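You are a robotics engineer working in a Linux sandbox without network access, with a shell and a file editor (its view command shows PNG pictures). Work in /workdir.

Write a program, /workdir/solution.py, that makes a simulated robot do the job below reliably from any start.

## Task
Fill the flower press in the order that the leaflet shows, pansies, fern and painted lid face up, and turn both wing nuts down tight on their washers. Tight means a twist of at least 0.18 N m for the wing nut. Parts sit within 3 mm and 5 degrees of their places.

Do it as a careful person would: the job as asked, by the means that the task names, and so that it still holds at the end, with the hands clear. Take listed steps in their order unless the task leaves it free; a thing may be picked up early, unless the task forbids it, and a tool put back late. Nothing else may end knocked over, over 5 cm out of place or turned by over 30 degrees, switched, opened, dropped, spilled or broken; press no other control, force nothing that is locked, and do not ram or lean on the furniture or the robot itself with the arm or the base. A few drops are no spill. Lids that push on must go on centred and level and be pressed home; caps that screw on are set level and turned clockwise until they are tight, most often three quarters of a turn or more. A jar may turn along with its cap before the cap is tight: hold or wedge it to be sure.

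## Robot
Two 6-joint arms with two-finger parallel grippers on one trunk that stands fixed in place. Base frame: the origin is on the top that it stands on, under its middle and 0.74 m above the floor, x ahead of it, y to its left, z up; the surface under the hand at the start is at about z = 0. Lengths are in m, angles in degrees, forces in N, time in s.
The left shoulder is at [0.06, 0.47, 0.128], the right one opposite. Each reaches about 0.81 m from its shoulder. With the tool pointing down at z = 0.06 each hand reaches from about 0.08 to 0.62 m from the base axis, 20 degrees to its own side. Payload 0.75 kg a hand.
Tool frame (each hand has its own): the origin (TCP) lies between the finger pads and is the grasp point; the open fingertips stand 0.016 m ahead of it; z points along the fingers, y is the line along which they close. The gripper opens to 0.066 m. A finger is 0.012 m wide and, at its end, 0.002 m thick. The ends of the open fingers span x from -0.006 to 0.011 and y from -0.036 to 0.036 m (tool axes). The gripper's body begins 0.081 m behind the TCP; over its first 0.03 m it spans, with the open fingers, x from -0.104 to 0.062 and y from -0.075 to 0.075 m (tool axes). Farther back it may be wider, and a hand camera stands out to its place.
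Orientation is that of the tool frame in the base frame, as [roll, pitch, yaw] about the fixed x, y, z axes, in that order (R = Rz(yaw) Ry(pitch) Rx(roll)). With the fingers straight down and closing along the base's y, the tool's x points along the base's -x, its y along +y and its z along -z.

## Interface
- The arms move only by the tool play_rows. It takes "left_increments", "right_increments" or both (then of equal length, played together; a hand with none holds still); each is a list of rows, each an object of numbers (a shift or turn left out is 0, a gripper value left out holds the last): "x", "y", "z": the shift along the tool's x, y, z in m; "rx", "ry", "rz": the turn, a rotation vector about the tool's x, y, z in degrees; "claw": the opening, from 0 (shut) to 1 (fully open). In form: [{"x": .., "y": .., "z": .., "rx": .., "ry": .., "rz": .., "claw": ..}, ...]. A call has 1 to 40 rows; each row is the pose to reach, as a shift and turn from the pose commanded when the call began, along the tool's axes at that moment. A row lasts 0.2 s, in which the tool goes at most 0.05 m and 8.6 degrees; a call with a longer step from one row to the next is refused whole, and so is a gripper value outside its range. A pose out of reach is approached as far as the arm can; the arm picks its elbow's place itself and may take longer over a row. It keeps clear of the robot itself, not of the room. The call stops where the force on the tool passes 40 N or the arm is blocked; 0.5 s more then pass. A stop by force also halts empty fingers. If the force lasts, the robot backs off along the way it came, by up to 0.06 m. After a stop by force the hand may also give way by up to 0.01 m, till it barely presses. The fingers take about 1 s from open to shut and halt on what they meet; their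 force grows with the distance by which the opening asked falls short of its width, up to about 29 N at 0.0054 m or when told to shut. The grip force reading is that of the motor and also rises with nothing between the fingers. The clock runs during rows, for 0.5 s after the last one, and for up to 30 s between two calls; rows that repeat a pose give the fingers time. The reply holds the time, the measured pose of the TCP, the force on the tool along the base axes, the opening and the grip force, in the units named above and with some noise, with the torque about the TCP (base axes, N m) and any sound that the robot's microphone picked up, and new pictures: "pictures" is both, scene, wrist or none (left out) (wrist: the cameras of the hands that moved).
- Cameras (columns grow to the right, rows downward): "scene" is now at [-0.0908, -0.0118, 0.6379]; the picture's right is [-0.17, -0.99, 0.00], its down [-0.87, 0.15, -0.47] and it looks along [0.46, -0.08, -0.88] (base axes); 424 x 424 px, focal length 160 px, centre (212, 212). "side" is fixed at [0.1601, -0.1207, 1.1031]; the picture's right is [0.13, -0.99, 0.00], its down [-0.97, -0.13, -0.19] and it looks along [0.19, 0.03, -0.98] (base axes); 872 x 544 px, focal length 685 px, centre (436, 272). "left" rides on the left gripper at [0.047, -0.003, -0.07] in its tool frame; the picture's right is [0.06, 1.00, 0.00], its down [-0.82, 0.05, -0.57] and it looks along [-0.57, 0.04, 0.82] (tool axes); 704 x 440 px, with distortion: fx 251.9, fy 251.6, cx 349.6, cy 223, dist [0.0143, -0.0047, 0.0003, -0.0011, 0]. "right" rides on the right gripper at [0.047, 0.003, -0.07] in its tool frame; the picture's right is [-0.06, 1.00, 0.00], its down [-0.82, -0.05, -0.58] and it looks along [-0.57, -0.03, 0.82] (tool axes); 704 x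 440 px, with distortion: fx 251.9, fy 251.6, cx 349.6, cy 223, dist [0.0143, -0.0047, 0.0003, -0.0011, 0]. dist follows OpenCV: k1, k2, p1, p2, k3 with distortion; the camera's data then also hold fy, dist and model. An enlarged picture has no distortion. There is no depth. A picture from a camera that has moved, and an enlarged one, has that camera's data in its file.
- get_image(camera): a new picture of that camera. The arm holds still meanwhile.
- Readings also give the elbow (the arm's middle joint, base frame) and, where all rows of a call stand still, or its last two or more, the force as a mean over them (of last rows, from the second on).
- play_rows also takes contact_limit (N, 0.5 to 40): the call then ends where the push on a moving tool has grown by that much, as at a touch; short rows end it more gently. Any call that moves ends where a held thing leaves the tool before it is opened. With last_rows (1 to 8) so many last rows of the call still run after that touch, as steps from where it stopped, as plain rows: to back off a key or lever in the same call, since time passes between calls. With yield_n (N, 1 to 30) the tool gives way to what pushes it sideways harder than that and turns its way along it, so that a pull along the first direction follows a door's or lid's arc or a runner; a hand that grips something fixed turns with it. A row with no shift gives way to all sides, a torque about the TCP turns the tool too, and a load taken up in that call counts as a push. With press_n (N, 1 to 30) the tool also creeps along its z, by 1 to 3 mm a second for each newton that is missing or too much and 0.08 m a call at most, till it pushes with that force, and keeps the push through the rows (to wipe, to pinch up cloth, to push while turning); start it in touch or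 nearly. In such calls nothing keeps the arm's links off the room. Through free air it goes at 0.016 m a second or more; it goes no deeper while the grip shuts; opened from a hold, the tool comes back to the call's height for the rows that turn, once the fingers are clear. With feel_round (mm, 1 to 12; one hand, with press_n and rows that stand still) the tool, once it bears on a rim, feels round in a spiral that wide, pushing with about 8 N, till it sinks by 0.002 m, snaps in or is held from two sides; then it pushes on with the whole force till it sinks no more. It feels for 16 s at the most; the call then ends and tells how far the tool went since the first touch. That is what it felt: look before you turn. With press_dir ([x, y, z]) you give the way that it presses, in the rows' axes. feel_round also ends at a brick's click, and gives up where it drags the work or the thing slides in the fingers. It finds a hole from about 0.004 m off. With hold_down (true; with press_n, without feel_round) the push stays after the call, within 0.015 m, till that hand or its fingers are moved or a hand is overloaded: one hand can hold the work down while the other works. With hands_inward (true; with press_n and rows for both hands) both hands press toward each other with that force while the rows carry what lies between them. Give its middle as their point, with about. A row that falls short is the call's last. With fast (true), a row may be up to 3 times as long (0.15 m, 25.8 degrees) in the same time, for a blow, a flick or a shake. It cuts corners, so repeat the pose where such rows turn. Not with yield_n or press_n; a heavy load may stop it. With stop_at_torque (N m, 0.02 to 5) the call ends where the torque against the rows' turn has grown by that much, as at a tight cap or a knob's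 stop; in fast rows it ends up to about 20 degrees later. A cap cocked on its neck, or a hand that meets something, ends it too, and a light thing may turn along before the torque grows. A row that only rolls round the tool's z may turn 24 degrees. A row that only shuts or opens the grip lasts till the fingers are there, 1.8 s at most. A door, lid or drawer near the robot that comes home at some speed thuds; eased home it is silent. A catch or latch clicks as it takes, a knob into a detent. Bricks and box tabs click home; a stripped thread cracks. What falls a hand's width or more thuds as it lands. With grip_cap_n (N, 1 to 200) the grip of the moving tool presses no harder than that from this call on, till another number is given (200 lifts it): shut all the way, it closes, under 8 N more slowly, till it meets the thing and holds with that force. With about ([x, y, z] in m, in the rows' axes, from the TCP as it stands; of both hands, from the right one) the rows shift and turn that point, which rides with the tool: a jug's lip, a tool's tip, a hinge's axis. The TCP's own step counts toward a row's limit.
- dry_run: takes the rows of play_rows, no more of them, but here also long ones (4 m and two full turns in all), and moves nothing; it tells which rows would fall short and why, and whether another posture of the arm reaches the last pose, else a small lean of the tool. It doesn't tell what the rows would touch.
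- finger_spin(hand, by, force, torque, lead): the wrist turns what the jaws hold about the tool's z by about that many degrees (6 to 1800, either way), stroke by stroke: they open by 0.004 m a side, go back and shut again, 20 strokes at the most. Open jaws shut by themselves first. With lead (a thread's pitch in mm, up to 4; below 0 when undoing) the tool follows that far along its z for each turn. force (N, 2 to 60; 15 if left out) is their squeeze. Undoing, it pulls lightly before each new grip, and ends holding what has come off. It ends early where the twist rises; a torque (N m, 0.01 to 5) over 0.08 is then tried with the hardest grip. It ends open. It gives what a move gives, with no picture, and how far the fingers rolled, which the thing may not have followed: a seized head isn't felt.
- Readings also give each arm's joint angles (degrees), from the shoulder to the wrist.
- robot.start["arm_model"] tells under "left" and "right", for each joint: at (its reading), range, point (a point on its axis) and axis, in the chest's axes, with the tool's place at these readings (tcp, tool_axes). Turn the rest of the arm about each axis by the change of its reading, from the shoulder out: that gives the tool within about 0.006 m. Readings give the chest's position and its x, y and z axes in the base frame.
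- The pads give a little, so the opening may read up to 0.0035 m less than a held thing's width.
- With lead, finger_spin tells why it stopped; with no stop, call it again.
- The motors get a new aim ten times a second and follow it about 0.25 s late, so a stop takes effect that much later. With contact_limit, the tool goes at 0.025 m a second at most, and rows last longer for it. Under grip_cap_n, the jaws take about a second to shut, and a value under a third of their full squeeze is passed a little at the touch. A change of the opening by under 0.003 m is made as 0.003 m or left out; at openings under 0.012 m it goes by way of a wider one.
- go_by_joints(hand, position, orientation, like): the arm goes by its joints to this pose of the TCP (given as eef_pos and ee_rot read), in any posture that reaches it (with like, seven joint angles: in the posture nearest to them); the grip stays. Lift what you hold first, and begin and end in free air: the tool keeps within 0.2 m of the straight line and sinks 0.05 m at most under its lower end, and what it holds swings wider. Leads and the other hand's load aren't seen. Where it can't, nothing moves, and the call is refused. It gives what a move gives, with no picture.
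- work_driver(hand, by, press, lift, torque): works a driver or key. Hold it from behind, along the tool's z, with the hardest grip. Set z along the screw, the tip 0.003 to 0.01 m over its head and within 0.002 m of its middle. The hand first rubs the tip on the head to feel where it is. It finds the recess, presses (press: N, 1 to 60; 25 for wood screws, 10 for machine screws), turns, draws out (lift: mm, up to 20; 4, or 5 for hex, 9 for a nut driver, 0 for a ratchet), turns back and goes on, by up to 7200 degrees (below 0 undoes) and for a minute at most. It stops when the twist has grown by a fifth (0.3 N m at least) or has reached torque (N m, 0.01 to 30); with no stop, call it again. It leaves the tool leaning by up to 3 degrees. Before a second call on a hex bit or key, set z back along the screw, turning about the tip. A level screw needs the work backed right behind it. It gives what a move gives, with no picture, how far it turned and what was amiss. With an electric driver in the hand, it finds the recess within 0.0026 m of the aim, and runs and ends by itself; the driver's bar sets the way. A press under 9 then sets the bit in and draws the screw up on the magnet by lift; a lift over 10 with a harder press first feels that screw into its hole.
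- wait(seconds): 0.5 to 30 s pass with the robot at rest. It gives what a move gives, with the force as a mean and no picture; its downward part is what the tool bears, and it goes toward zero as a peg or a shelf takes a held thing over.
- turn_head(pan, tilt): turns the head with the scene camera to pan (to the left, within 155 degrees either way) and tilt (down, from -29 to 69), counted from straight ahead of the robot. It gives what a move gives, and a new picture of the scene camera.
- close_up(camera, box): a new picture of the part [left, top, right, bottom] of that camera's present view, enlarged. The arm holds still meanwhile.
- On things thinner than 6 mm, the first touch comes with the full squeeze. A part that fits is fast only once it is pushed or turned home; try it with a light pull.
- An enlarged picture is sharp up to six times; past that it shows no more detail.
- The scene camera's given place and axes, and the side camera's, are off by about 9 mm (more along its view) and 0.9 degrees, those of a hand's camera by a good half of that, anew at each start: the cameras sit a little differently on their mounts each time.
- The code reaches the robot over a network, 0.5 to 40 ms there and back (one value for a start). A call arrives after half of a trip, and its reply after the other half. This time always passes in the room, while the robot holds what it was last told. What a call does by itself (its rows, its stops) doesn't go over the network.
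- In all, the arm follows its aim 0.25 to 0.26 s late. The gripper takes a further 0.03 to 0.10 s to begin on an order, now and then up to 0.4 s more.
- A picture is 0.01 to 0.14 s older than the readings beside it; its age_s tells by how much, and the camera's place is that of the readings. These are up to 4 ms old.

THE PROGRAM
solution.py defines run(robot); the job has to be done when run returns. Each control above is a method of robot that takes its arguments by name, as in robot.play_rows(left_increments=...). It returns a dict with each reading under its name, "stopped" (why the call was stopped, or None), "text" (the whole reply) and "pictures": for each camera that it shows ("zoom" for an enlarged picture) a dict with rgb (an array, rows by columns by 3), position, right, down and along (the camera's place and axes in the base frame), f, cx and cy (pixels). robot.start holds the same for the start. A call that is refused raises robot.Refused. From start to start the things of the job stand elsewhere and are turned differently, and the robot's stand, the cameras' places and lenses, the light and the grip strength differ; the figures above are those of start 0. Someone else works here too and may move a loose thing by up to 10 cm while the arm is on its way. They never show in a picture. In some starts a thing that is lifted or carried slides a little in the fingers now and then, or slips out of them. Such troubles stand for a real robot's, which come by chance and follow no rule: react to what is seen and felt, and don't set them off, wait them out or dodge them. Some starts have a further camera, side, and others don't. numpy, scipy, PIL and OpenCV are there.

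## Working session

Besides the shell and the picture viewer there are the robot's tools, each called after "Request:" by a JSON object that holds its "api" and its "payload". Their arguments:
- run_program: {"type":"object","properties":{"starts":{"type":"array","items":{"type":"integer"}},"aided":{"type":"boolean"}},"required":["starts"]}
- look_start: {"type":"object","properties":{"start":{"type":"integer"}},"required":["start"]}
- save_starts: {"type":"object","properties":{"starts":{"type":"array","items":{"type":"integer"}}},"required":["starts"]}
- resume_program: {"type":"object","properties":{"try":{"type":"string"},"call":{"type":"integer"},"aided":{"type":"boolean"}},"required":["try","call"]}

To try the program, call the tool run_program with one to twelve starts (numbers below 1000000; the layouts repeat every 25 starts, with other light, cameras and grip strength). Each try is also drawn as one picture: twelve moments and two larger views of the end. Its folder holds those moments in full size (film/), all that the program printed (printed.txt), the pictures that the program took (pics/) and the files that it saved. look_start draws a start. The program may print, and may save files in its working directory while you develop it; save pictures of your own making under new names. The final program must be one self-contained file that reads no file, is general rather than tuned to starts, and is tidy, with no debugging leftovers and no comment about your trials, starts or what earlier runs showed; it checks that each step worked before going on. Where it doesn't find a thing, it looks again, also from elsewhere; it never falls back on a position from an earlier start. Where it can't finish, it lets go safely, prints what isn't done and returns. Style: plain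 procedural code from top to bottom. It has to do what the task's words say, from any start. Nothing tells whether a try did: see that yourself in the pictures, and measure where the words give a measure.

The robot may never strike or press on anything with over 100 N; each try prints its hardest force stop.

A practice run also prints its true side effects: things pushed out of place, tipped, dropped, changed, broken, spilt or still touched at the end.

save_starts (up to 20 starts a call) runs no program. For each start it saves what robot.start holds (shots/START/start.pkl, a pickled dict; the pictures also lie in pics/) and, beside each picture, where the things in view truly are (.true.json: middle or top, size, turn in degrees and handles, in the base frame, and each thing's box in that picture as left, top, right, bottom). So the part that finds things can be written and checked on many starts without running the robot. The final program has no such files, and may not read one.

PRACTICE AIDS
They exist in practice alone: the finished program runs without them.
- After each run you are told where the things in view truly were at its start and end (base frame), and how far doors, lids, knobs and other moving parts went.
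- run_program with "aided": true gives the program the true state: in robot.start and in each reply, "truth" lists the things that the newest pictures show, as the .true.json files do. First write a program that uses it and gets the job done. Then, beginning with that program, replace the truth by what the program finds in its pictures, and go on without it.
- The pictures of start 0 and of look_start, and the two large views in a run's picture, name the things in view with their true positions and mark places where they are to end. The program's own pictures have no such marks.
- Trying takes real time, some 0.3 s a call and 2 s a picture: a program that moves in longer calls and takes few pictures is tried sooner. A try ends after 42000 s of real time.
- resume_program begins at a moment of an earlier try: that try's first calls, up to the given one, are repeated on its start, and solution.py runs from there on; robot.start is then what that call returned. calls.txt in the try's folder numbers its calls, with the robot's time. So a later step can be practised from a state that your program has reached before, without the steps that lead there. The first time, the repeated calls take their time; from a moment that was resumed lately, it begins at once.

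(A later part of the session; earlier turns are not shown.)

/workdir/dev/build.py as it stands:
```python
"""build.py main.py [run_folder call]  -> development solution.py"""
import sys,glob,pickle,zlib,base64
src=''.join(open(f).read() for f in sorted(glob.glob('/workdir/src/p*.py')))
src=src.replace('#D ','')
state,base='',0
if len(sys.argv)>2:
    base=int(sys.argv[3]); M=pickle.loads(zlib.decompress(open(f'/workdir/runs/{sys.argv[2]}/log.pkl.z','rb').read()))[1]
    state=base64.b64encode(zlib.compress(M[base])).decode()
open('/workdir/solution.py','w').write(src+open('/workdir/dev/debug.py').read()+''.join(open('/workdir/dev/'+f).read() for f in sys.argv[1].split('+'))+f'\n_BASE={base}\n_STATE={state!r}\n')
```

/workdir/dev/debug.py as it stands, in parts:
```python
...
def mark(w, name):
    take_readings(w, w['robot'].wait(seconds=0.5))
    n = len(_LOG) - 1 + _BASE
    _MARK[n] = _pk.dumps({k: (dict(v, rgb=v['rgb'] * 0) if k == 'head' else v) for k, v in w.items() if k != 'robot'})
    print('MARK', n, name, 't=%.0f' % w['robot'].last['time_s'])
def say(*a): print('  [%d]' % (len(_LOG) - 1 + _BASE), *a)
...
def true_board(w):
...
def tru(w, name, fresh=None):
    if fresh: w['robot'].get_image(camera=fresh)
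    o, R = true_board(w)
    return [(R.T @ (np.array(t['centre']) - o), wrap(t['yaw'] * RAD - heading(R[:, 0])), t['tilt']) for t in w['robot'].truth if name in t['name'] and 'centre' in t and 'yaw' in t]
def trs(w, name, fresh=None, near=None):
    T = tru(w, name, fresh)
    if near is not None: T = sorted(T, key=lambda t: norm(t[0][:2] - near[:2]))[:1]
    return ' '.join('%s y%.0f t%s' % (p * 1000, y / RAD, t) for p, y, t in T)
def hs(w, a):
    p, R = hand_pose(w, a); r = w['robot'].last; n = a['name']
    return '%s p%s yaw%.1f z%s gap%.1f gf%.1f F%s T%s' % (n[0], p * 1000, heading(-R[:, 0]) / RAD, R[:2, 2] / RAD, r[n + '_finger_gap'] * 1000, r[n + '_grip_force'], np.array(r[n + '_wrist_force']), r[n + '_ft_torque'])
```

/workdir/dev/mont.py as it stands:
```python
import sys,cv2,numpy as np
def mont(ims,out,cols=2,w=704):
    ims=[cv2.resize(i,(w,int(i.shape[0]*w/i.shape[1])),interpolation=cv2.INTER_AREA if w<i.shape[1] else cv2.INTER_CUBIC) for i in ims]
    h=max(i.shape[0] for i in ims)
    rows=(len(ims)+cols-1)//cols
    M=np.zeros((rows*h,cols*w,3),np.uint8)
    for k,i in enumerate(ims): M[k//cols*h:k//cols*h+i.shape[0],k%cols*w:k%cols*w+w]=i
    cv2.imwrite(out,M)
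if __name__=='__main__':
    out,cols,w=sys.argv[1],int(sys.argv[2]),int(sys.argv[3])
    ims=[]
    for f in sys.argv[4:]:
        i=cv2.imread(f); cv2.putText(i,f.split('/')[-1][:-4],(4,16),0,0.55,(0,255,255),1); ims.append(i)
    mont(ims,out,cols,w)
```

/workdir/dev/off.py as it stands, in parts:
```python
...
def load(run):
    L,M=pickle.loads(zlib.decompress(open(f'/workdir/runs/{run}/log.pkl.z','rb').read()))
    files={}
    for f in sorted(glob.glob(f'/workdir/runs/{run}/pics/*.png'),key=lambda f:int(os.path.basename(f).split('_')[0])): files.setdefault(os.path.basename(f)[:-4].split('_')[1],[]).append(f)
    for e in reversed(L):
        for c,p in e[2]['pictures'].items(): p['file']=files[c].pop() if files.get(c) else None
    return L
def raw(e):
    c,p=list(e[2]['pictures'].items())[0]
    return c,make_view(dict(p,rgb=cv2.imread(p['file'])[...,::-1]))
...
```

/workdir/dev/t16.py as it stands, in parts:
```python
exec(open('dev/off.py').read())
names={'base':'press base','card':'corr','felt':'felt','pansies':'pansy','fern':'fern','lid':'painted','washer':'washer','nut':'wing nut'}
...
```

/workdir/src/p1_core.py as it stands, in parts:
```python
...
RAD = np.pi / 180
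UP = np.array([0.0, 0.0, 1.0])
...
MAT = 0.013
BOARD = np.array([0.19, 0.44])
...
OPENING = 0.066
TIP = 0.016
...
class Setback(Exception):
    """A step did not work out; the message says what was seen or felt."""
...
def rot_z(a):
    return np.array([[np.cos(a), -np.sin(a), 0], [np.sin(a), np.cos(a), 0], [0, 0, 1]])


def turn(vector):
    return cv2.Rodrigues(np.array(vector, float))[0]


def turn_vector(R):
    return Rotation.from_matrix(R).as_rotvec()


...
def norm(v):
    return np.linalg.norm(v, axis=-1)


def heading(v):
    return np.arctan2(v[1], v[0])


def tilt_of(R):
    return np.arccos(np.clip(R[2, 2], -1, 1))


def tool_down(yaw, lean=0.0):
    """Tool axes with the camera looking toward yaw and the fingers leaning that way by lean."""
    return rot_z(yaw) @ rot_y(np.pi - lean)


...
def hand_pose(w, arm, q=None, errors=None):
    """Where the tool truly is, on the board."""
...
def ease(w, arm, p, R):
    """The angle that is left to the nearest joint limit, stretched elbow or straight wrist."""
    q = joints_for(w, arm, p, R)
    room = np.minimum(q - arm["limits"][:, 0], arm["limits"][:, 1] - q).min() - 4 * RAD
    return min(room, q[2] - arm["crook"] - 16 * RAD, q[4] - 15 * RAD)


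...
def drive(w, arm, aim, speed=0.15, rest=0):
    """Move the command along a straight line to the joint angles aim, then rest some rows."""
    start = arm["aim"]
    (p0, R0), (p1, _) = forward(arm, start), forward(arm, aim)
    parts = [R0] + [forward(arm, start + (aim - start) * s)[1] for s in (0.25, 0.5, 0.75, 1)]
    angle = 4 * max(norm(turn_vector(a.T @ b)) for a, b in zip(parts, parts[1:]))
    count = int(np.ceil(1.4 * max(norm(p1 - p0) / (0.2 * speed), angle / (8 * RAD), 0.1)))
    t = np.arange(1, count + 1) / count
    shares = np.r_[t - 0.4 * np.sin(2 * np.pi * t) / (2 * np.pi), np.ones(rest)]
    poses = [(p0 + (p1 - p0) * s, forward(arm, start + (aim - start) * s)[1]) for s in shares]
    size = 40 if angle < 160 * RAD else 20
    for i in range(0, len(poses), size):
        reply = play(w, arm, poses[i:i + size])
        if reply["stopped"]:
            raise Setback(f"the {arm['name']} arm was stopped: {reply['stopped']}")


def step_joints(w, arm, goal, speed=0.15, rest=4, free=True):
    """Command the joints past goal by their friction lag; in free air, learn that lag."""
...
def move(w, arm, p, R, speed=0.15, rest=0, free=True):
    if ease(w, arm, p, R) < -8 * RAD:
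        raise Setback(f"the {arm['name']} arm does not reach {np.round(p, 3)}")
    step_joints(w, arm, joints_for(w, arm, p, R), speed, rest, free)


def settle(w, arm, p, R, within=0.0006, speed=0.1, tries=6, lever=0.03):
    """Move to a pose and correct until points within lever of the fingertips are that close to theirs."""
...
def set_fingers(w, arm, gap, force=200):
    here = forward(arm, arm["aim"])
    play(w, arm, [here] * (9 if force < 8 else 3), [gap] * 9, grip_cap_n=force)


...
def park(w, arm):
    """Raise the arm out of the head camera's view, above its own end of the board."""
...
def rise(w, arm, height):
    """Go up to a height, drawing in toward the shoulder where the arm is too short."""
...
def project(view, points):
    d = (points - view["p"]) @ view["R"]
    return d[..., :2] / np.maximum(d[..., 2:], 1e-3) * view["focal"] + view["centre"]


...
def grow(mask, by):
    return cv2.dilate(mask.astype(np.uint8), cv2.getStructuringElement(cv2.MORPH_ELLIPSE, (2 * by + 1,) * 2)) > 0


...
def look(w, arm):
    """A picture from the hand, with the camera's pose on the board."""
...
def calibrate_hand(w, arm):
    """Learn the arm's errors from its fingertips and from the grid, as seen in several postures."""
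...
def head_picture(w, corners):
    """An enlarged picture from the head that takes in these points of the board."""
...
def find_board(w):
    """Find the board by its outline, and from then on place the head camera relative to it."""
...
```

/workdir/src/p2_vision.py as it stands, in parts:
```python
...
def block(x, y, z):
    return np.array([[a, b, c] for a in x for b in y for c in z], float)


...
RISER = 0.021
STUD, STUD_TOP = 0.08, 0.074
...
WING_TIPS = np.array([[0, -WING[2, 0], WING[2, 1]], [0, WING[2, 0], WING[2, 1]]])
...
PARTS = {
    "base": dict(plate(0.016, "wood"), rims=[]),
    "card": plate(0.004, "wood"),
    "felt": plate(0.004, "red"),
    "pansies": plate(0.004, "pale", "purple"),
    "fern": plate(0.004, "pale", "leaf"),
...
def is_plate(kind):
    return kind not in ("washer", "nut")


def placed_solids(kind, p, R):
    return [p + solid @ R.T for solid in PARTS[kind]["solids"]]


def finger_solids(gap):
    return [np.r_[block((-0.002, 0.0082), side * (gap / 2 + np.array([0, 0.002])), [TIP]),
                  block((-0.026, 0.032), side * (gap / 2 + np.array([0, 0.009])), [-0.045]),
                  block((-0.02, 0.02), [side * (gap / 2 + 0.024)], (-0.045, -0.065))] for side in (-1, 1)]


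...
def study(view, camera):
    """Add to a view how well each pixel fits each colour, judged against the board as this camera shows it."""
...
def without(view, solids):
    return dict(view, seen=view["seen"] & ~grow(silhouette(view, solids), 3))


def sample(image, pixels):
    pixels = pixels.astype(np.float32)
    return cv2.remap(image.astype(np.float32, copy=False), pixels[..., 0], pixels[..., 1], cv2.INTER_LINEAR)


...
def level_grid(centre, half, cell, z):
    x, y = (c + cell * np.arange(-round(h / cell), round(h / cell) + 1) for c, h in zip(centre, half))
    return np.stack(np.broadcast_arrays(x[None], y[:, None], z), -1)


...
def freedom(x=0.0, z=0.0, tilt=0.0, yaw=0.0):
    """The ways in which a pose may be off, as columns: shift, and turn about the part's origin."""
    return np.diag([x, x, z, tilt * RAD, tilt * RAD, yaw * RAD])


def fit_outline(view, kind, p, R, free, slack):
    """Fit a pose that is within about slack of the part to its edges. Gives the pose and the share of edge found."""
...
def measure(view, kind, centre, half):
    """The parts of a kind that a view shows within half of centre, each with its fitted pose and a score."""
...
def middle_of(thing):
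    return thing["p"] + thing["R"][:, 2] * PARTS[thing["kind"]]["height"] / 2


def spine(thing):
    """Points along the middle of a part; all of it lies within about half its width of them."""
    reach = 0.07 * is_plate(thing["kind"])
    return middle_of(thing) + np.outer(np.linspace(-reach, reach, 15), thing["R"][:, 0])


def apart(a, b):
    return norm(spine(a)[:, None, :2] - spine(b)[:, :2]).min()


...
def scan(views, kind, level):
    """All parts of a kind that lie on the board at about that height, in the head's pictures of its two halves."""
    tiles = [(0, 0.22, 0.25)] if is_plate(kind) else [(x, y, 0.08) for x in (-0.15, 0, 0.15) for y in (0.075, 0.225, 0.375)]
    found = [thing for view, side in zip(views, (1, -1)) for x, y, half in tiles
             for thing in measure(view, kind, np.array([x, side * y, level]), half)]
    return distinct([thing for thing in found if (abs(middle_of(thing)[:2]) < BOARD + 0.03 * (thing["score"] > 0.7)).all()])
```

View /workdir/pics/a1.png

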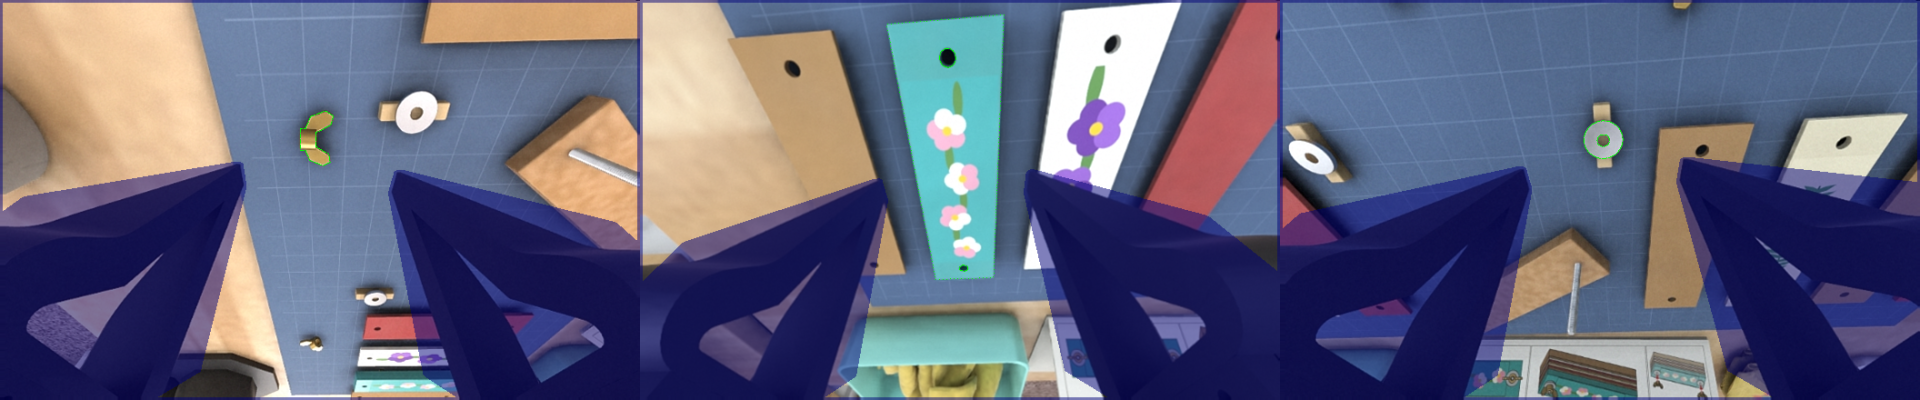

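```bash
cd /workdir; cat > src/p3_hands.py <<'EOF'


# ---------------------------------------------------------------- looking round

def survey(w):
    """Take the arms out of the way, picture the board and note where it is bare."""
    for arm in w["arms"]:
        park(w, arm)
    halves = [block((-0.2, 0.2), (-0.02 * side, 0.46 * side), (0, 0.05)) for side in (1, -1)]
    w["views"] = [study(head_picture(w, corners), w["head"]) for corners in halves]
    cells = level_grid((0, 0), BOARD + 0.01, 0.003, MAT)
    left, right = (sample(view["colours"]["mat"], project(view, cells)) > 0.5 for view in w["views"])
    inner = (abs(cells[..., :2]) < BOARD - 0.012).all(-1)
    taken = ~np.where(cells[..., 1] > 0, left, right) & inner
    taken = grow(ndimage.binary_opening(taken, np.ones((2, 2))), 1)
    w["maps"] = dict(cells=cells, room=ndimage.distance_transform_edt(~taken) * 0.003,
                     tops=cells[::2, ::2][taken[::2, ::2]] + 0.02 * UP)


def see(w, arm):
    view = study(look(w, arm), arm)
    p, R = hand_pose(w, arm)
    return without(view, [p + solid @ R.T for solid in finger_solids(arm["gap"])])


def stack_top(w):
    return MAT + sum(PARTS[kind]["height"] for kind in w["stack"])


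def stud_tips(w):
    return [w["press"]["p"] + w["press"]["R"] @ [x, 0, STUD_TOP] for x in (-STUD, STUD)]


# ---------------------------------------------------------------- room for the hand

# Boxes that hold the hand above its fingertips, as lowest and highest corner in the tool frame.
HAND_BOXES = np.array([[[-0.025, -0.078, -0.102], [0.028, 0.078, -0.07]], [[0.03, -0.015, -0.1], [0.066, 0.015, -0.068]],
                       [[-0.115, -0.03, -0.145], [-0.04, 0.03, -0.094]], [[-0.04, -0.03, -0.2], [0.03, 0.03, -0.1]]])


def clearance(w, p, R, gap):
    """The least distance of the hand, but for its fingertips, from the board and what stands on it."""
    fingers = [[[-half, min(side * gap / 2, side * (gap / 2 + thick)), z - 0.03], [half + 0.004, max(side * gap / 2, side * (gap / 2 + thick)), z]]
               for side in (-1, 1) for z, half, thick in ((-0.012, 0.022, 0.02), (-0.042, 0.03, 0.024))]
    boxes = np.r_[HAND_BOXES, fingers]
    studs = [tip - depth * UP for tip in stud_tips(w) for depth in np.arange(0, 0.06, 0.005)]
    lid = w["press"]["p"] + block(np.linspace(-0.095, 0.095, 20), (-0.025, 0, 0.025), [stack_top(w) - MAT]) @ w["press"]["R"].T
    points = (np.r_[w["maps"]["tops"], studs, lid] - p) @ R
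    points = points[norm(points) < 0.23]
    outside = np.maximum(boxes[:, None, 0] - points, points - boxes[:, None, 1])
    lowest = min((p + block(*box.T) @ R.T)[:, 2].min() for box in boxes)
    return min(lowest - MAT, np.min(norm(np.maximum(outside, 0)) + np.minimum(outside.max(-1), 0), initial=1))


def held_pose(w, arm):
    p, R = hand_pose(w, arm)
    return p + R @ arm["held"]["p"], R @ arm["held"]["R"]


def hang(arm, R):
    """How far the fingers and what they hold reach below the grasp point, with the tool turned to R."""
    solids = finger_solids(arm["gap"])
    if arm["held"]:
        solids += placed_solids(arm["held"]["kind"], arm["held"]["p"], arm["held"]["R"])
    return -(np.concatenate(solids) @ R[2]).min()


def lean_to_reach(w, arm, p, R):
    origin, axes = w["board"]
    outward = p - axes.T @ (arm["shoulder"] - origin)
    axis = np.cross(outward, UP) / norm(outward[:2])
    leaned = [turn(angle * RAD * axis) @ R for angle in range(0, 31, 2)]
    return next((option for option in leaned if ease(w, arm, p, option) > -2 * RAD), R)


def travel(w, arm, p, R, level=None):
    """Rise, then cross the board to above a pose, with the hand and its load no lower than level."""
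    level = level or MAT + STUD_TOP + 0.012
    rise(w, arm, level + hang(arm, hand_pose(w, arm)[1]))
    above = np.r_[p[:2], max(p[2], level + hang(arm, R))]
    move(w, arm, above, lean_to_reach(w, arm, above, R), speed=0.12 if arm["held"] else 0.2, rest=3)


def lower(w, arm, height, speed=0.04):
    """Go straight down to a height; the joints that set the sideways place stay as they are."""
    p, R = hand_pose(w, arm)
    move(w, arm, np.r_[p[:2], height], R, speed, rest=3, free=False)


# ---------------------------------------------------------------- taking and setting down

# The grip on each kind, the place on the pads that meets it, and how far from its middle a layer is taken.
SQUEEZE = dict(base=25, lid=20, washer=12, nut=15)
PAD = np.array([0.003, 0, TIP])
OFF_MIDDLE = 0.035

# A lying nut is taken with the hand leaning one way, and stood up with it leaning the other way.
NUT_LEANS = ((-18, 50), (24, -42))


def is_lying(thing):
    return thing["kind"] == "nut" and tilt_of(thing["R"]) > 30 * RAD


def grips_on(w, arm, thing):
    """Ways to grip a part: the tool's place and axes, and a small mark against the less liked ones."""
    kind, p, R = thing["kind"], thing["p"], thing["R"]
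    if is_lying(thing):
        tips = (p + WING_TIPS @ R.T).mean(0)
        axes = [tool_down(heading(R[:, 2]) + np.pi * (lean > 0), lean * RAD) for lean, _ in NUT_LEANS]
        return [(np.r_[tips[:2], MAT] - A @ (PAD + [0.002 * np.sign(-A[2, 0]), 0, 0]), A, 0.1 * k) for k, A in enumerate(axes)]
    if kind == "nut":
        axes = [tool_down(heading(R[:, 0]) + yaw) for yaw in (0, np.pi)]
        return [(p + R[:, 2] * 0.005 + TIP * UP, A, 0) for A in axes]
    if kind == "washer":
        axes = [tool_down(yaw * RAD) for yaw in range(0, 360, 15)]
        return [(p - 0.002 * UP - A @ PAD, A, 0.1 * abs(A[1, 0])) for A in axes]
    if kind == "base":
        ways = [(R @ tool_down(yaw, lean * RAD), x, abs(x) + abs(lean) / 100) for yaw in (0, np.pi)
                for x in (-0.025, 0, 0.025) for lean in (-16, -8, 0, 8, 16)]
        return [(p + R @ [x, 0, 0.005] - A @ PAD, A, mark) for A, x, mark in ways]
    axes = [R @ tool_down(yaw) for yaw in (0, np.pi)]
    return [(p + OFF_MIDDLE * A[:, 0] - 0.002 * R[:, 2] - A @ PAD, A, 0.3 * (arm["side"] * A[0, 0] < 0 and bool(PARTS[kind]["print"]))) for A in axes]


def opening_for(kind):
    return min(PARTS[kind]["width"] + 0.014, OPENING)


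def best_grip(w, arm, thing, view):
    """The grip that the arm reaches with most room to spare: its merit (under 0 if none will do), place and axes."""
    gap, rated = opening_for(thing["kind"]), []
    for p, R, mark in grips_on(w, arm, thing):
        p = p + UP * max(MAT - (p + block((-0.002, 0.008), [0], [TIP])[:, :] @ R.T)[:, 2].min() - 0.0003, 0)
        reach = ease(w, arm, p, R) / (12 * RAD) + 0.5
        if reach < 0:
            rated.append((reach, p, R))
            continue
        feet = p + block((-0.002, 0.003, 0.008), np.outer((-1, 1), gap / 2 + np.array([-0.003, 0, 0.003])).ravel(), [TIP]) @ R.T
        pixels = project(view, feet)[None]
        crowded = (sample(view["seen"], pixels) * (1 - sample(view["colours"]["mat"], pixels))).mean()
        room = clearance(w, p, R, gap) / 0.008
        rated.append((min(reach, room, 1.5) * (1 - 0.7 * crowded) * (1 - mark), p, R))
    return max(rated, key=lambda grip: grip[0])


def snap_to_rest(thing):
    """A part that is seen level and near the board or its risers lies exactly so."""
    if tilt_of(thing["R"]) < 3 * RAD:
        for level in (MAT, RISER):
            if abs(thing["p"][2] - level) < 0.003:
                return dict(thing, p=np.r_[thing["p"][:2], level], R=rot_z(heading(thing["R"][:, 0])))
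    return thing


def look_closer(w, arm, thing, half):
    """Find a part again in the hand's camera."""
    view = see(w, arm)
    level = MAT if is_lying(thing) else thing["p"][2]
    found = [t for t in measure(view, thing["kind"], np.r_[middle_of(thing)[:2], level], half) if t["score"] > 0.55]
    if not found:
        raise Setback(f"the hand's camera does not show the {thing['kind']} where it was seen before")
    thing = max(found, key=lambda t: t["score"] - 3 * norm(middle_of(t) - middle_of(thing)))
    rested = snap_to_rest(thing)
    if rested is not thing:
        p, R, _ = fit_outline(view, thing["kind"], rested["p"], rested["R"], freedom(x=0.002, yaw=3), 0.002)
        thing = dict(thing, p=p, R=R)
    #D say('closer', thing['kind'], '%.2f' % thing['score'], middle_of(thing) * 1000, 'tilt %.0f' % (tilt_of(thing['R']) / RAD), 'roll %.0f' % (np.arcsin(thing['R'][2, 1]) / RAD), trs(w, thing['kind'], near=thing['p']))
    return thing, view


def take(w, arm, thing):
    """Look at a part from far and from near, grip it and make sure that it is held."""
    kind = thing["kind"]
    _, p, R = best_grip(w, arm, thing, w["views"][int(thing["p"][1] < 0)])
    set_fingers(w, arm, OPENING)
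    travel(w, arm, p, tool_down(heading(-R[:, 0])))
    thing, view = look_closer(w, arm, thing, 0.06)
    merit, p, R = best_grip(w, arm, thing, view)
    if merit < 0:
        raise Setback(f"the {arm['name']} hand has no room to grip the {kind}")
    hover = (PARTS[kind]["height"] + 0.008) * UP
    travel(w, arm, p, R)
    set_fingers(w, arm, opening_for(kind))
    move(w, arm, p + hover, lean_to_reach(w, arm, p + hover, R), speed=0.1, rest=3)
    thing, _ = look_closer(w, arm, thing, 0.012)
    p, R, _ = min(grips_on(w, arm, thing), key=lambda grip: norm(grip[0] - p) + 0.1 * norm(turn_vector(grip[1] @ R.T)))
    settle(w, arm, p + hover / 2, R, within=0.0015 if is_plate(kind) else 0.0008)
    lower(w, arm, max(p[2], MAT + hang(arm, R) - 0.0005))
    p, R = hand_pose(w, arm)
    set_fingers(w, arm, 0, SQUEEZE.get(kind, 14))
    #D say('gripped', hs(w, arm))
    if abs(arm["gap"] - PARTS[kind]["width"] + 0.001) > 0.0035:
        raise Setback(f"the fingers shut to {arm['gap'] * 1000:.0f} mm, not on the {kind}")

    # Shutting centres the part between the fingers, and squares a flat-sided one with them.
    place, axes = R.T @ (thing["p"] - p), R.T @ thing["R"]
    if is_plate(kind):
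        square = turn(np.cross(axes[:, 1], [0, np.sign(axes[1, 1]), 0]))
        place, axes = PAD + square @ (place - PAD), square @ axes
    place[1] -= (place + axes @ WING_TIPS.mean(0) * (kind == "nut"))[1]
    arm["held"] = dict(kind=kind, p=place, R=axes, gap=arm["gap"])


def measure_hold(w, arm, view):
    """See how the part sits in the fingers now. Gives how far that is from how it sat before."""
    held, (p, R) = arm["held"], hand_pose(w, arm)
    spread = [0.004, 0.001, 0.003, RAD, 6 * RAD, RAD] if is_plate(held["kind"]) else [0.003, 0.001, 0.0015, 2 * RAD, 6 * RAD, 3 * RAD]
    free = np.kron(np.eye(2), R) * spread
    before = held_pose(w, arm)
    place, axes, share = fit_outline(view, held["kind"], *before, free, 0.002)
    if share < 0.75:
        tries = [(before[0] + R @ [x, 0, z], turn(R[:, 1] * pitch * RAD) @ before[1])
                 for x in (-0.006, 0, 0.006) for z in (0, 0.003) for pitch in (-12, -4, 0, 4, 12)]
        place, axes, share = max([(place, axes, share)] + [fit_outline(view, held["kind"], *guess, free, 0.004) for guess in tries], key=lambda fit: fit[2])
    if share < 0.4:
        raise Setback(f"the {held['kind']} is not seen between the fingers")
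    moved = norm(np.concatenate(placed_solids(held["kind"], place, axes)) - np.concatenate(placed_solids(held["kind"], *before))).max()
    held.update(p=R.T @ (place - p), R=R.T @ axes)
    #D say('hold %.2f moved %.1f' % (share, moved * 1000), held['p'] * 1000, 'z', held['R'][:2, 2] / RAD, 'at', place * 1000)
    return moved


def release(w, arm):
    kind, arm["held"] = arm["held"]["kind"], None
    set_fingers(w, arm, opening_for(kind))
    rise(w, arm, MAT + STUD_TOP + 0.012 + hang(arm, hand_pose(w, arm)[1]))


def set_down(w, arm, p, R):
    """Stand the held part on the board, with the tool above p and turned to R."""
    travel(w, arm, p, R, level=0.045 if arm["held"]["kind"] == "base" else None)
    settle(w, arm, np.r_[p[:2], MAT + hang(arm, R) + 0.01], R, within=0.002, tries=2)
    lower(w, arm, MAT + hang(arm, hand_pose(w, arm)[1]) - 0.0005)
    #D say('down', hs(w, arm))
    release(w, arm)


def set_aside(w, arm, near, keep_off=None):
    """Set the held part down on bare board as near to a point as there is room, a nut on its foot."""
    held, maps = arm["held"], w["maps"]
    if held["kind"] == "nut" and abs(held["R"][2, 2]) < 0.85:
        lean = NUT_LEANS[int(held["R"][0, 2] > 0)][1] * RAD
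        options = [tool_down(yaw * RAD, lean) for yaw in range(0, 360, 20)]
    else:
        options = [rot_z(yaw * RAD) @ held["R"].T for yaw in range(0, 360, 90)]
    radius = PARTS[held["kind"]]["width"] / 2 + 0.018
    usable = (maps["room"] > radius) & (abs(maps["cells"][..., :2]) < BOARD - radius).all(-1)
    spots = maps["cells"][::3, ::3][usable[::3, ::3]]
    for spot in spots[np.argsort(norm(spots[:, :2] - near[:2]))][:400]:
        rated = []
        for R in options:
            thing = dict(kind=held["kind"], p=spot, R=rot_z(heading((R @ held["R"])[:, 0])))
            p = np.r_[(spot - R @ held["p"])[:2], MAT + hang(arm, R)]
            cells = (spine(thing)[None, :, :2] - maps["cells"][0, 0, :2]) / 0.003
            if sample(maps["room"] * usable, cells).min() > radius and ease(w, arm, p, R) > 0 and (not keep_off or apart(thing, keep_off) > radius + 0.045):
                rated.append((min(ease(w, arm, p, R) / (20 * RAD), clearance(w, p, R, opening_for(held["kind"])) / 0.015), p, R))
        merit, p, R = max(rated, key=lambda option: option[0], default=(0, None, None))
        if merit > 0.3:
            return set_down(w, arm, p, R)
    raise Setback(f"there is no room to set the {held['kind']} down")
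EOF
python3 - <<'EOF'
s=open('/workdir/src/p1_core.py').read()
s=s.replace('''            raise Setback(f"the {arm['name']} arm was stopped: {reply['stopped']}")
''','''            raise Setback(f"the {arm['name']} arm was stopped: {reply['stopped']}")
        if arm["held"] and arm["gap"] < arm["held"]["gap"] - 0.004:
            raise Setback(f"the {arm['held']['kind']} is no longer between the fingers")
''')
open('/workdir/src/p1_core.py','w').write(s)
s=open('/workdir/dev/debug.py').read()
s=s.replace("    if fresh: w['robot'].get_image(camera=fresh)\n","    if not w['robot'].truth: return []\n    name = dict(base='press base', pansies='pansy', nut='wing nut', lid='press lid').get(name, name)\n    if fresh: w['robot'].get_image(camera=fresh)\n")
s=s.replace("for k, v in w.items() if k != 'robot'})","for k, v in w.items() if k not in ('robot', 'views', 'maps')})")
open('/workdir/dev/debug.py','w').write(s)
EOF
cat > dev/e9.py <<'EOF'
def main(w, resumed):
    if not resumed:
        true_board(w)
        for a in w['arms']: park(w, a)
        find_board(w)
        for a in w['arms']:
            calibrate_hand(w, a); park(w, a)
        mark(w, 'calibrated')
    survey(w)
    w['press'] = scan(w['views'], 'base', MAT)[0]; w['stack'] = ['base']
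    for k in range(4):
        try:
            nuts = [t for t in scan(w['views'], 'nut', MAT)[:2] if is_lying(t)]
            say('nuts', [(round(t['score'], 2), middle_of(t) * 1000, round(tilt_of(t['R']) / RAD)) for t in nuts])
            if not nuts: break
            t = nuts[0]
            G = [best_grip(w, a, t, w['views'][int(t['p'][1] < 0)]) for a in w['arms']]; say('merit', [round(g[0], 2) for g in G])
            a = w['arms'][int(G[1][0] > G[0][0])]
            take(w, a, t)
            rise(w, a, 0.06); v = see(w, a); measure_hold(w, a, v)
            set_aside(w, a, np.array([-0.13, -w['board'][0][1] + a['side'] * 0.21]))
            p, R = hand_pose(w, a); move(w, a, p, tool_down(heading(-R[:, 0]))); see(w, a); say(trs(w, 'nut', near=p))
        except Setback as e:
            say('SETBACK', e); a['held'] = None; set_fingers(w, a, OPENING)
        survey(w)
    mark(w, 'nuts')
EOF
python3 dev/build.py e9.py
```

```text
(no output)
```

Request:
{"api": "run_program", "payload": {"starts": [0,4], "aided": true}}

```text
start 0: the program ran to its end; ended at 276 s after 144 calls; force stops 0; side effects: none; picture: runs/014_start0/film.png
truly, at the start (base frame, m): flower press base middle [0.438, -0.142, 0.05], turned 125.0 degrees; corrugated card middle [0.398, 0.015, 0.023], turned -180.0 degrees; pansy blotter middle [0.398, -0.381, 0.023], turned -180.0 degrees; felt pad middle [0.398, -0.297, 0.023], turned -180.0 degrees; corrugated card middle [0.398, 0.183, 0.023], turned -180.0 degrees; fern blotter middle [0.398, 0.099, 0.023], turned -180.0 degrees; felt pad middle [0.397, 0.267, 0.023], turned -180.0 degrees; corrugated card middle [0.399, -0.549, 0.023], turned -180.0 degrees; painted press lid middle [0.398, -0.465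, 0.027], turned -180.0 degrees; thick washer middle [0.308, -0.046, 0.023], turned 90.0 degrees; thick washer middle [0.308, -0.236, 0.023], turned 90.0 degrees; wing nut middle [0.257, -0.189, 0.02], turned -97.0 degrees; wing nut middle [0.251, -0.259, 0.02], turned 125.0 degrees; flower press project board middle [0.378, -0.141, 0.011], turned -90.0 degrees
truly, at the end (base frame, m): flower press base middle [0.438, -0.142, 0.05], turned 125.0 degrees; corrugated card middle [0.398, 0.015, 0.023], turned -180.0 degrees; pansy blotter middle [0.398, -0.381, 0.023], turned -180.0 degrees; felt pad middle [0.398, -0.297, 0.023], turned -180.0 degrees; corrugated card middle [0.398, 0.183, 0.023], turned -180.0 degrees; fern blotter middle [0.398, 0.099, 0.023], turned -180.0 degrees; felt pad middle [0.397, 0.267, 0.023], turned -180.0 degrees; corrugated card middle [0.399, -0.549, 0.023], turned -180.0 degrees; painted press lid middle [0.398, -0.465, 0.027], turned -180.0 degrees; thick washer middle [0.308, -0.046, 0.023], turned 90.0 degrees; thick washer middle [0.308, -0.236, 0.023], turned 90.0 degrees; wing nut middle [0.248, -0.176, 0.023], turned 48.0 degrees; wing nut middle [0.245, -0.266, 0.02], turned 74.0 degrees; dress form middle [0.65, 0.62, 0.424], turned to -0.0 degrees (shut 0.0, open 360.0)
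truly, parts that move: dress form turns from 0 (shut) to 360 (open) degrees: -0 at the start, -0 to -0 on the way, -0 at the end
MARK 33 calibrated t=77
  [35] nuts [(np.float32(0.87), array([-122.1,  -52. ,   19.9]), 90), (np.float32(0.79), array([-128.5, -121.7,   19.9]), 90)]
  [35] merit [np.float64(-0.83), np.float64(1.28)]
  [40] closer nut 0.93 [-121.4  -48.5   19.9] tilt 90 roll 7 [-121.1  -47.8   20. ] y-97 t90
  [45] SETBACK the hand's camera does not show the nut where it was seen before
  [52] nuts [(np.float32(0.87), array([-71.1, -14.6,  19. ]), 115), (np.float32(0.71), array([-127.3, -122.8,   19.9]), 90)]
  [52] merit [np.float64(-0.83), np.float64(1.19)]
  [57] closer nut 0.79 [-70.3 -12.1  18.9] tilt 116 roll 5 [-70.  -11.9  19. ] y-84 t118
  [62] closer nut 0.81 [-70.4 -12.   18.9] tilt 116 roll -4 [-70.  -11.9  19. ] y-84 t118
  [69] gripped r p[-80.4 -13.6  29.3] yaw-174.7 z[17.6  1.6] gap34.8 gf13.4 F[2.4 2.9 9.9] T[-0.33, 0.1, -0.14]
  [72] hold 0.97 moved 1.3 [16.1 -0.  11.5] z [-56.   -1.4] at [-62.9 -11.   52.1]
  [78] down r p[-127.8  -71.7   38. ] yaw-60.9 z[ 22.  -37.8] gap34.8 gf13.1 F[0.3 2.6 5.5] T[-0.23, 0.04, -0.13]
  [83] [-120.1  -83.8   19. ] y31 t118
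  [88] nuts [(np.float32(0.74), array([-127.3, -122.9,   19.9]), 90), (np.float32(0.71), array([-121.4,  -88.2,   19. ]), 115)]
  [88] merit [np.float64(-0.83), np.float64(0.07)]
  [92] closer nut 0.90 [-125.5 -120.    19.8] tilt 91 roll 20 [-126.1 -119.8   20. ] y125 t90
  [97] closer nut 0.92 [-125.9 -119.8   19.8] tilt 90 roll 14 [-126.1 -119.8   20. ] y125 t90
  [105] gripped r p[-118.8 -109.7   33. ] yaw34.2 z[-14.5  -8.8] gap27.8 gf13.6 F[-2.4  1.7 14.8] T[-0.04, -0.07, 0.0]
  [105] SETBACK the fingers shut to 28 mm, not on the nut
  [111] nuts [(np.float32(0.88), array([-124.3,  -86.3,   19.9]), 90), (np.float32(0.86), array([-134.6, -129.2,   19.9]), 90)]
  [111] merit [np.float64(-0.83), np.float64(0.02)]
  [115] closer nut 0.89 [-123.4  -83.    19.8] tilt 91 roll 22 [-123.1  -81.8   20. ] y37 t90
  [120] closer nut 0.84 [-123.2  -83.    19.9] tilt 90 roll 1 [-123.1  -81.8   20. ] y37 t90
  [125] gripped r p[-117.4  -92.    29.3] yaw-54.2 z[-10.2  14.5] gap34.0 gf13.0 F[ 0.3 -3.4 12.1] T[-0.14, 0.49, 0.12]
  [128] hold 0.78 moved 1.4 [17.1  0.2 15.5] z [-53.7  -1.7] at [-130.8  -76.8   49.5]
  [133] down r p[-130.2  -35.    38.7] yaw-60.4 z[ 22.1 -38.2] gap34.0 gf12.4 F[0.4 3.5 7.7] T[-0.25, -0.02, -0.1]
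  [138] [-130.   -34.8   23. ] y48 t0
MARK 144 nuts t=276

start 4: the program ran to its end; ended at 186 s after 97 calls; force stops 0; side effects: none; picture: runs/014_start4/film.png
truly, at the start (base frame, m): flower press base middle [0.435, -0.114, 0.05], turned -56.0 degrees; corrugated card middle [0.373, 0.04, 0.023], turned -179.0 degrees; pansy blotter middle [0.378, -0.356, 0.023], turned -179.0 degrees; felt pad middle [0.377, -0.272, 0.023], turned -179.0 degrees; corrugated card middle [0.371, 0.208, 0.023], turned -179.0 degrees; fern blotter middle [0.372, 0.124, 0.023], turned -179.0 degrees; felt pad middle [0.37, 0.292, 0.023], turned -179.0 degrees; corrugated card middle [0.381, -0.524, 0.023], turned -179.0 degrees; painted press lid middle [0.38, -0.44, 0.027], turned -179.0 degrees; thick washer middle [0.284, -0.022, 0.023], turned 91.0 degrees; thick washer middle [0.287, -0.212, 0.023], turned 91.0 degrees; wing nut middle [0.195, -0.116, 0.02], turned 2.0 degrees; wing nut middle [0.206, 0.017, 0.02], turned 20.0 degrees; flower press project board middle [0.355, -0.116, 0.011], turned -89.0 degrees; flower press leaflet middle [0.675, -0.099, 0.133], turned -92.0 degrees; red cloth weight middle [0.663, 0.238, 0.05], turned 90.0 degrees
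truly, at the end (base frame, m): flower press base middle [0.435, -0.114, 0.05], turned -56.0 degrees; corrugated card middle [0.373, 0.04, 0.023], turned -179.0 degrees; pansy blotter middle [0.378, -0.356, 0.023], turned -179.0 degrees; felt pad middle [0.377, -0.272, 0.023], turned -179.0 degrees; corrugated card middle [0.371, 0.208, 0.023], turned -179.0 degrees; fern blotter middle [0.372, 0.124, 0.023], turned -179.0 degrees; felt pad middle [0.37, 0.292, 0.023], turned -179.0 degrees; corrugated card middle [0.381, -0.524, 0.023], turned -179.0 degrees; painted press lid middle [0.38, -0.44, 0.027], turned -179.0 degrees; thick washer middle [0.284, -0.022, 0.023], turned 91.0 degrees; thick washer middle [0.287, -0.212, 0.023], turned 91.0 degrees; wing nut middle [0.224, -0.216, 0.023], turned 70.0 degrees; wing nut middle [0.216, 0.205, 0.023], turned 93.0 degrees; dress form middle [0.65, 0.62, 0.424], turned to -0.0 degrees (shut 0.0, open 360.0)
truly, parts that move: dress form turns from 0 (shut) to 360 (open) degrees: -0 at the start, -0 to -0 on the way, -0 at the end
MARK 33 calibrated t=77
  [35] nuts [(np.float32(0.87), array([-147.1,  133.8,   19.9]), 90), (np.float32(0.82), array([-159.8,   -0.4,   19.9]), 90)]
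  [35] merit [np.float64(1.03), np.float64(1.03)]
  [39] closer nut 0.88 [-147.3  135.4   19.8] tilt 90 roll -3 [-147.5  135.3   20. ] y19 t90
  [44] closer nut 0.97 [-147.4  135.5   19.8] tilt 91 roll 1 [-147.5  135.3   20. ] y19 t90
  [47] gripped l p[-142.5  126.1   29.5] yaw-70.8 z[-5.8 16.6] gap34.8 gf13.8 F[-3.3  9.1  4.7] T[-0.28, -0.17, -0.02]
  [50] hold 0.93 moved 0.7 [16.3 -0.3 15.4] z [-54.7   1.7] at [-150.3  147.7   42.8]
  [54] down l p[-131.6  324.7   38.3] yaw0.6 z[43.7  0. ] gap34.8 gf13.2 F[ 0.2 -0.7  4.5] T[0.15, -0.19, 0.23]
  [59] [-134.9  323.1   23. ] y92 t0
  [64] nuts [(np.float32(0.82), array([-157.9,   -0.4,   19.9]), 90)]
  [64] merit [np.float64(-0.84), np.float64(1.36)]
  [68] closer nut 0.86 [-157.6    1.9   19.8] tilt 90 roll -20 [-158.2    2.4   20. ] y1 t90
  [74] closer nut 0.92 [-157.6    2.    19.9] tilt 90 roll -18 [-158.2    2.4   20. ] y1 t90
  [79] gripped r p[-159.4   -8.1   28.9] yaw-88.7 z[-0.4 17.7] gap33.8 gf14.1 F[-3.1 -2.4  5.5] T[0.1, -0.18, 0.02]
  [82] hold 0.75 moved 3.5 [16.2  0.7 15.9] z [-56.2  -3.5] at [-158.7   11.3   47.9]
  [86] down r p[-130.4  -99.9   39. ] yaw-0.5 z[43.8 -0.2] gap33.8 gf13.3 F[-0.5  2.2  5.2] T[-0.11, -0.11, -0.21]
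  [91] [-132.6  -98.    23. ] y69 t0
  [96] nuts []
MARK 97 nuts t=186
```

```bash
cd /workdir; cat > dev/pv.py <<'EOF'
"""pv.py run base cols width i1 i2 ... : pictures by call number"""
exec(open('dev/off.py').read())
L=load(sys.argv[1]); base=int(sys.argv[2]); ims=[]
for i in sys.argv[5:]:
    k=int(i)-base
    while not L[k][2]['pictures']: k-=1
    im=raw(L[k])[1]['rgb'][...,::-1].copy(); cv2.putText(im,str(k+base),(4,18),0,0.6,(0,255,255),2); ims.append(im)
mont(ims,'pics/a1.png',int(sys.argv[3]),int(sys.argv[4]))
EOF
python3 dev/pv.py 014_start0 0 3 560 40 45 72 97 120 128; python3 - <<'EOF'
import os; os.chdir('/workdir')
exec(open('dev/off.py').read())
L=load('014_start0')
for i in range(40,46):
    e=L[i]; print(i,e[0],e[2].get('time_s'),e[2].get('right_eef_pos'),e[2].get('right_finger_gap'),[l for l in e[2]['text'].split('\n') if 'sound' in l or 'hear' in l],[(t['centre'],t['yaw'],t['tilt']) for t in e[2].get('truth',[]) if 'nut' in t['name']])
EOF
```

```text
40 get_image None None None [] [([0.257, -0.189, 0.02], -97.0, 90), ([0.251, -0.259, 0.02], 125.0, 90)]
41 play_rows 96.5 [0.2442, -0.1853, 0.1135] 0.0659 [] [([0.257, -0.189, 0.02], -97.0, 90), ([0.251, -0.259, 0.02], 125.0, 90)]
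42 play_rows 97.9 [0.2441, -0.1855, 0.1135] 0.0488 [] [([0.257, -0.189, 0.02], -97.0, 90), ([0.251, -0.259, 0.02], 125.0, 90)]
43 play_rows 100.0 [0.2433, -0.1866, 0.0554] 0.0488 [] [([0.308, -0.153, 0.019], -84.0, 118), ([0.252, -0.261, 0.02], 125.0, 90)]
44 wait 101.0 [0.2432, -0.1867, 0.0552] 0.0488 [] [([0.308, -0.153, 0.019], -84.0, 118), ([0.252, -0.261, 0.02], 125.0, 90)]
45 get_image None None None [] [([0.308, -0.153, 0.019], -84.0, 118), ([0.252, -0.261, 0.02], 125.0, 90)]
```

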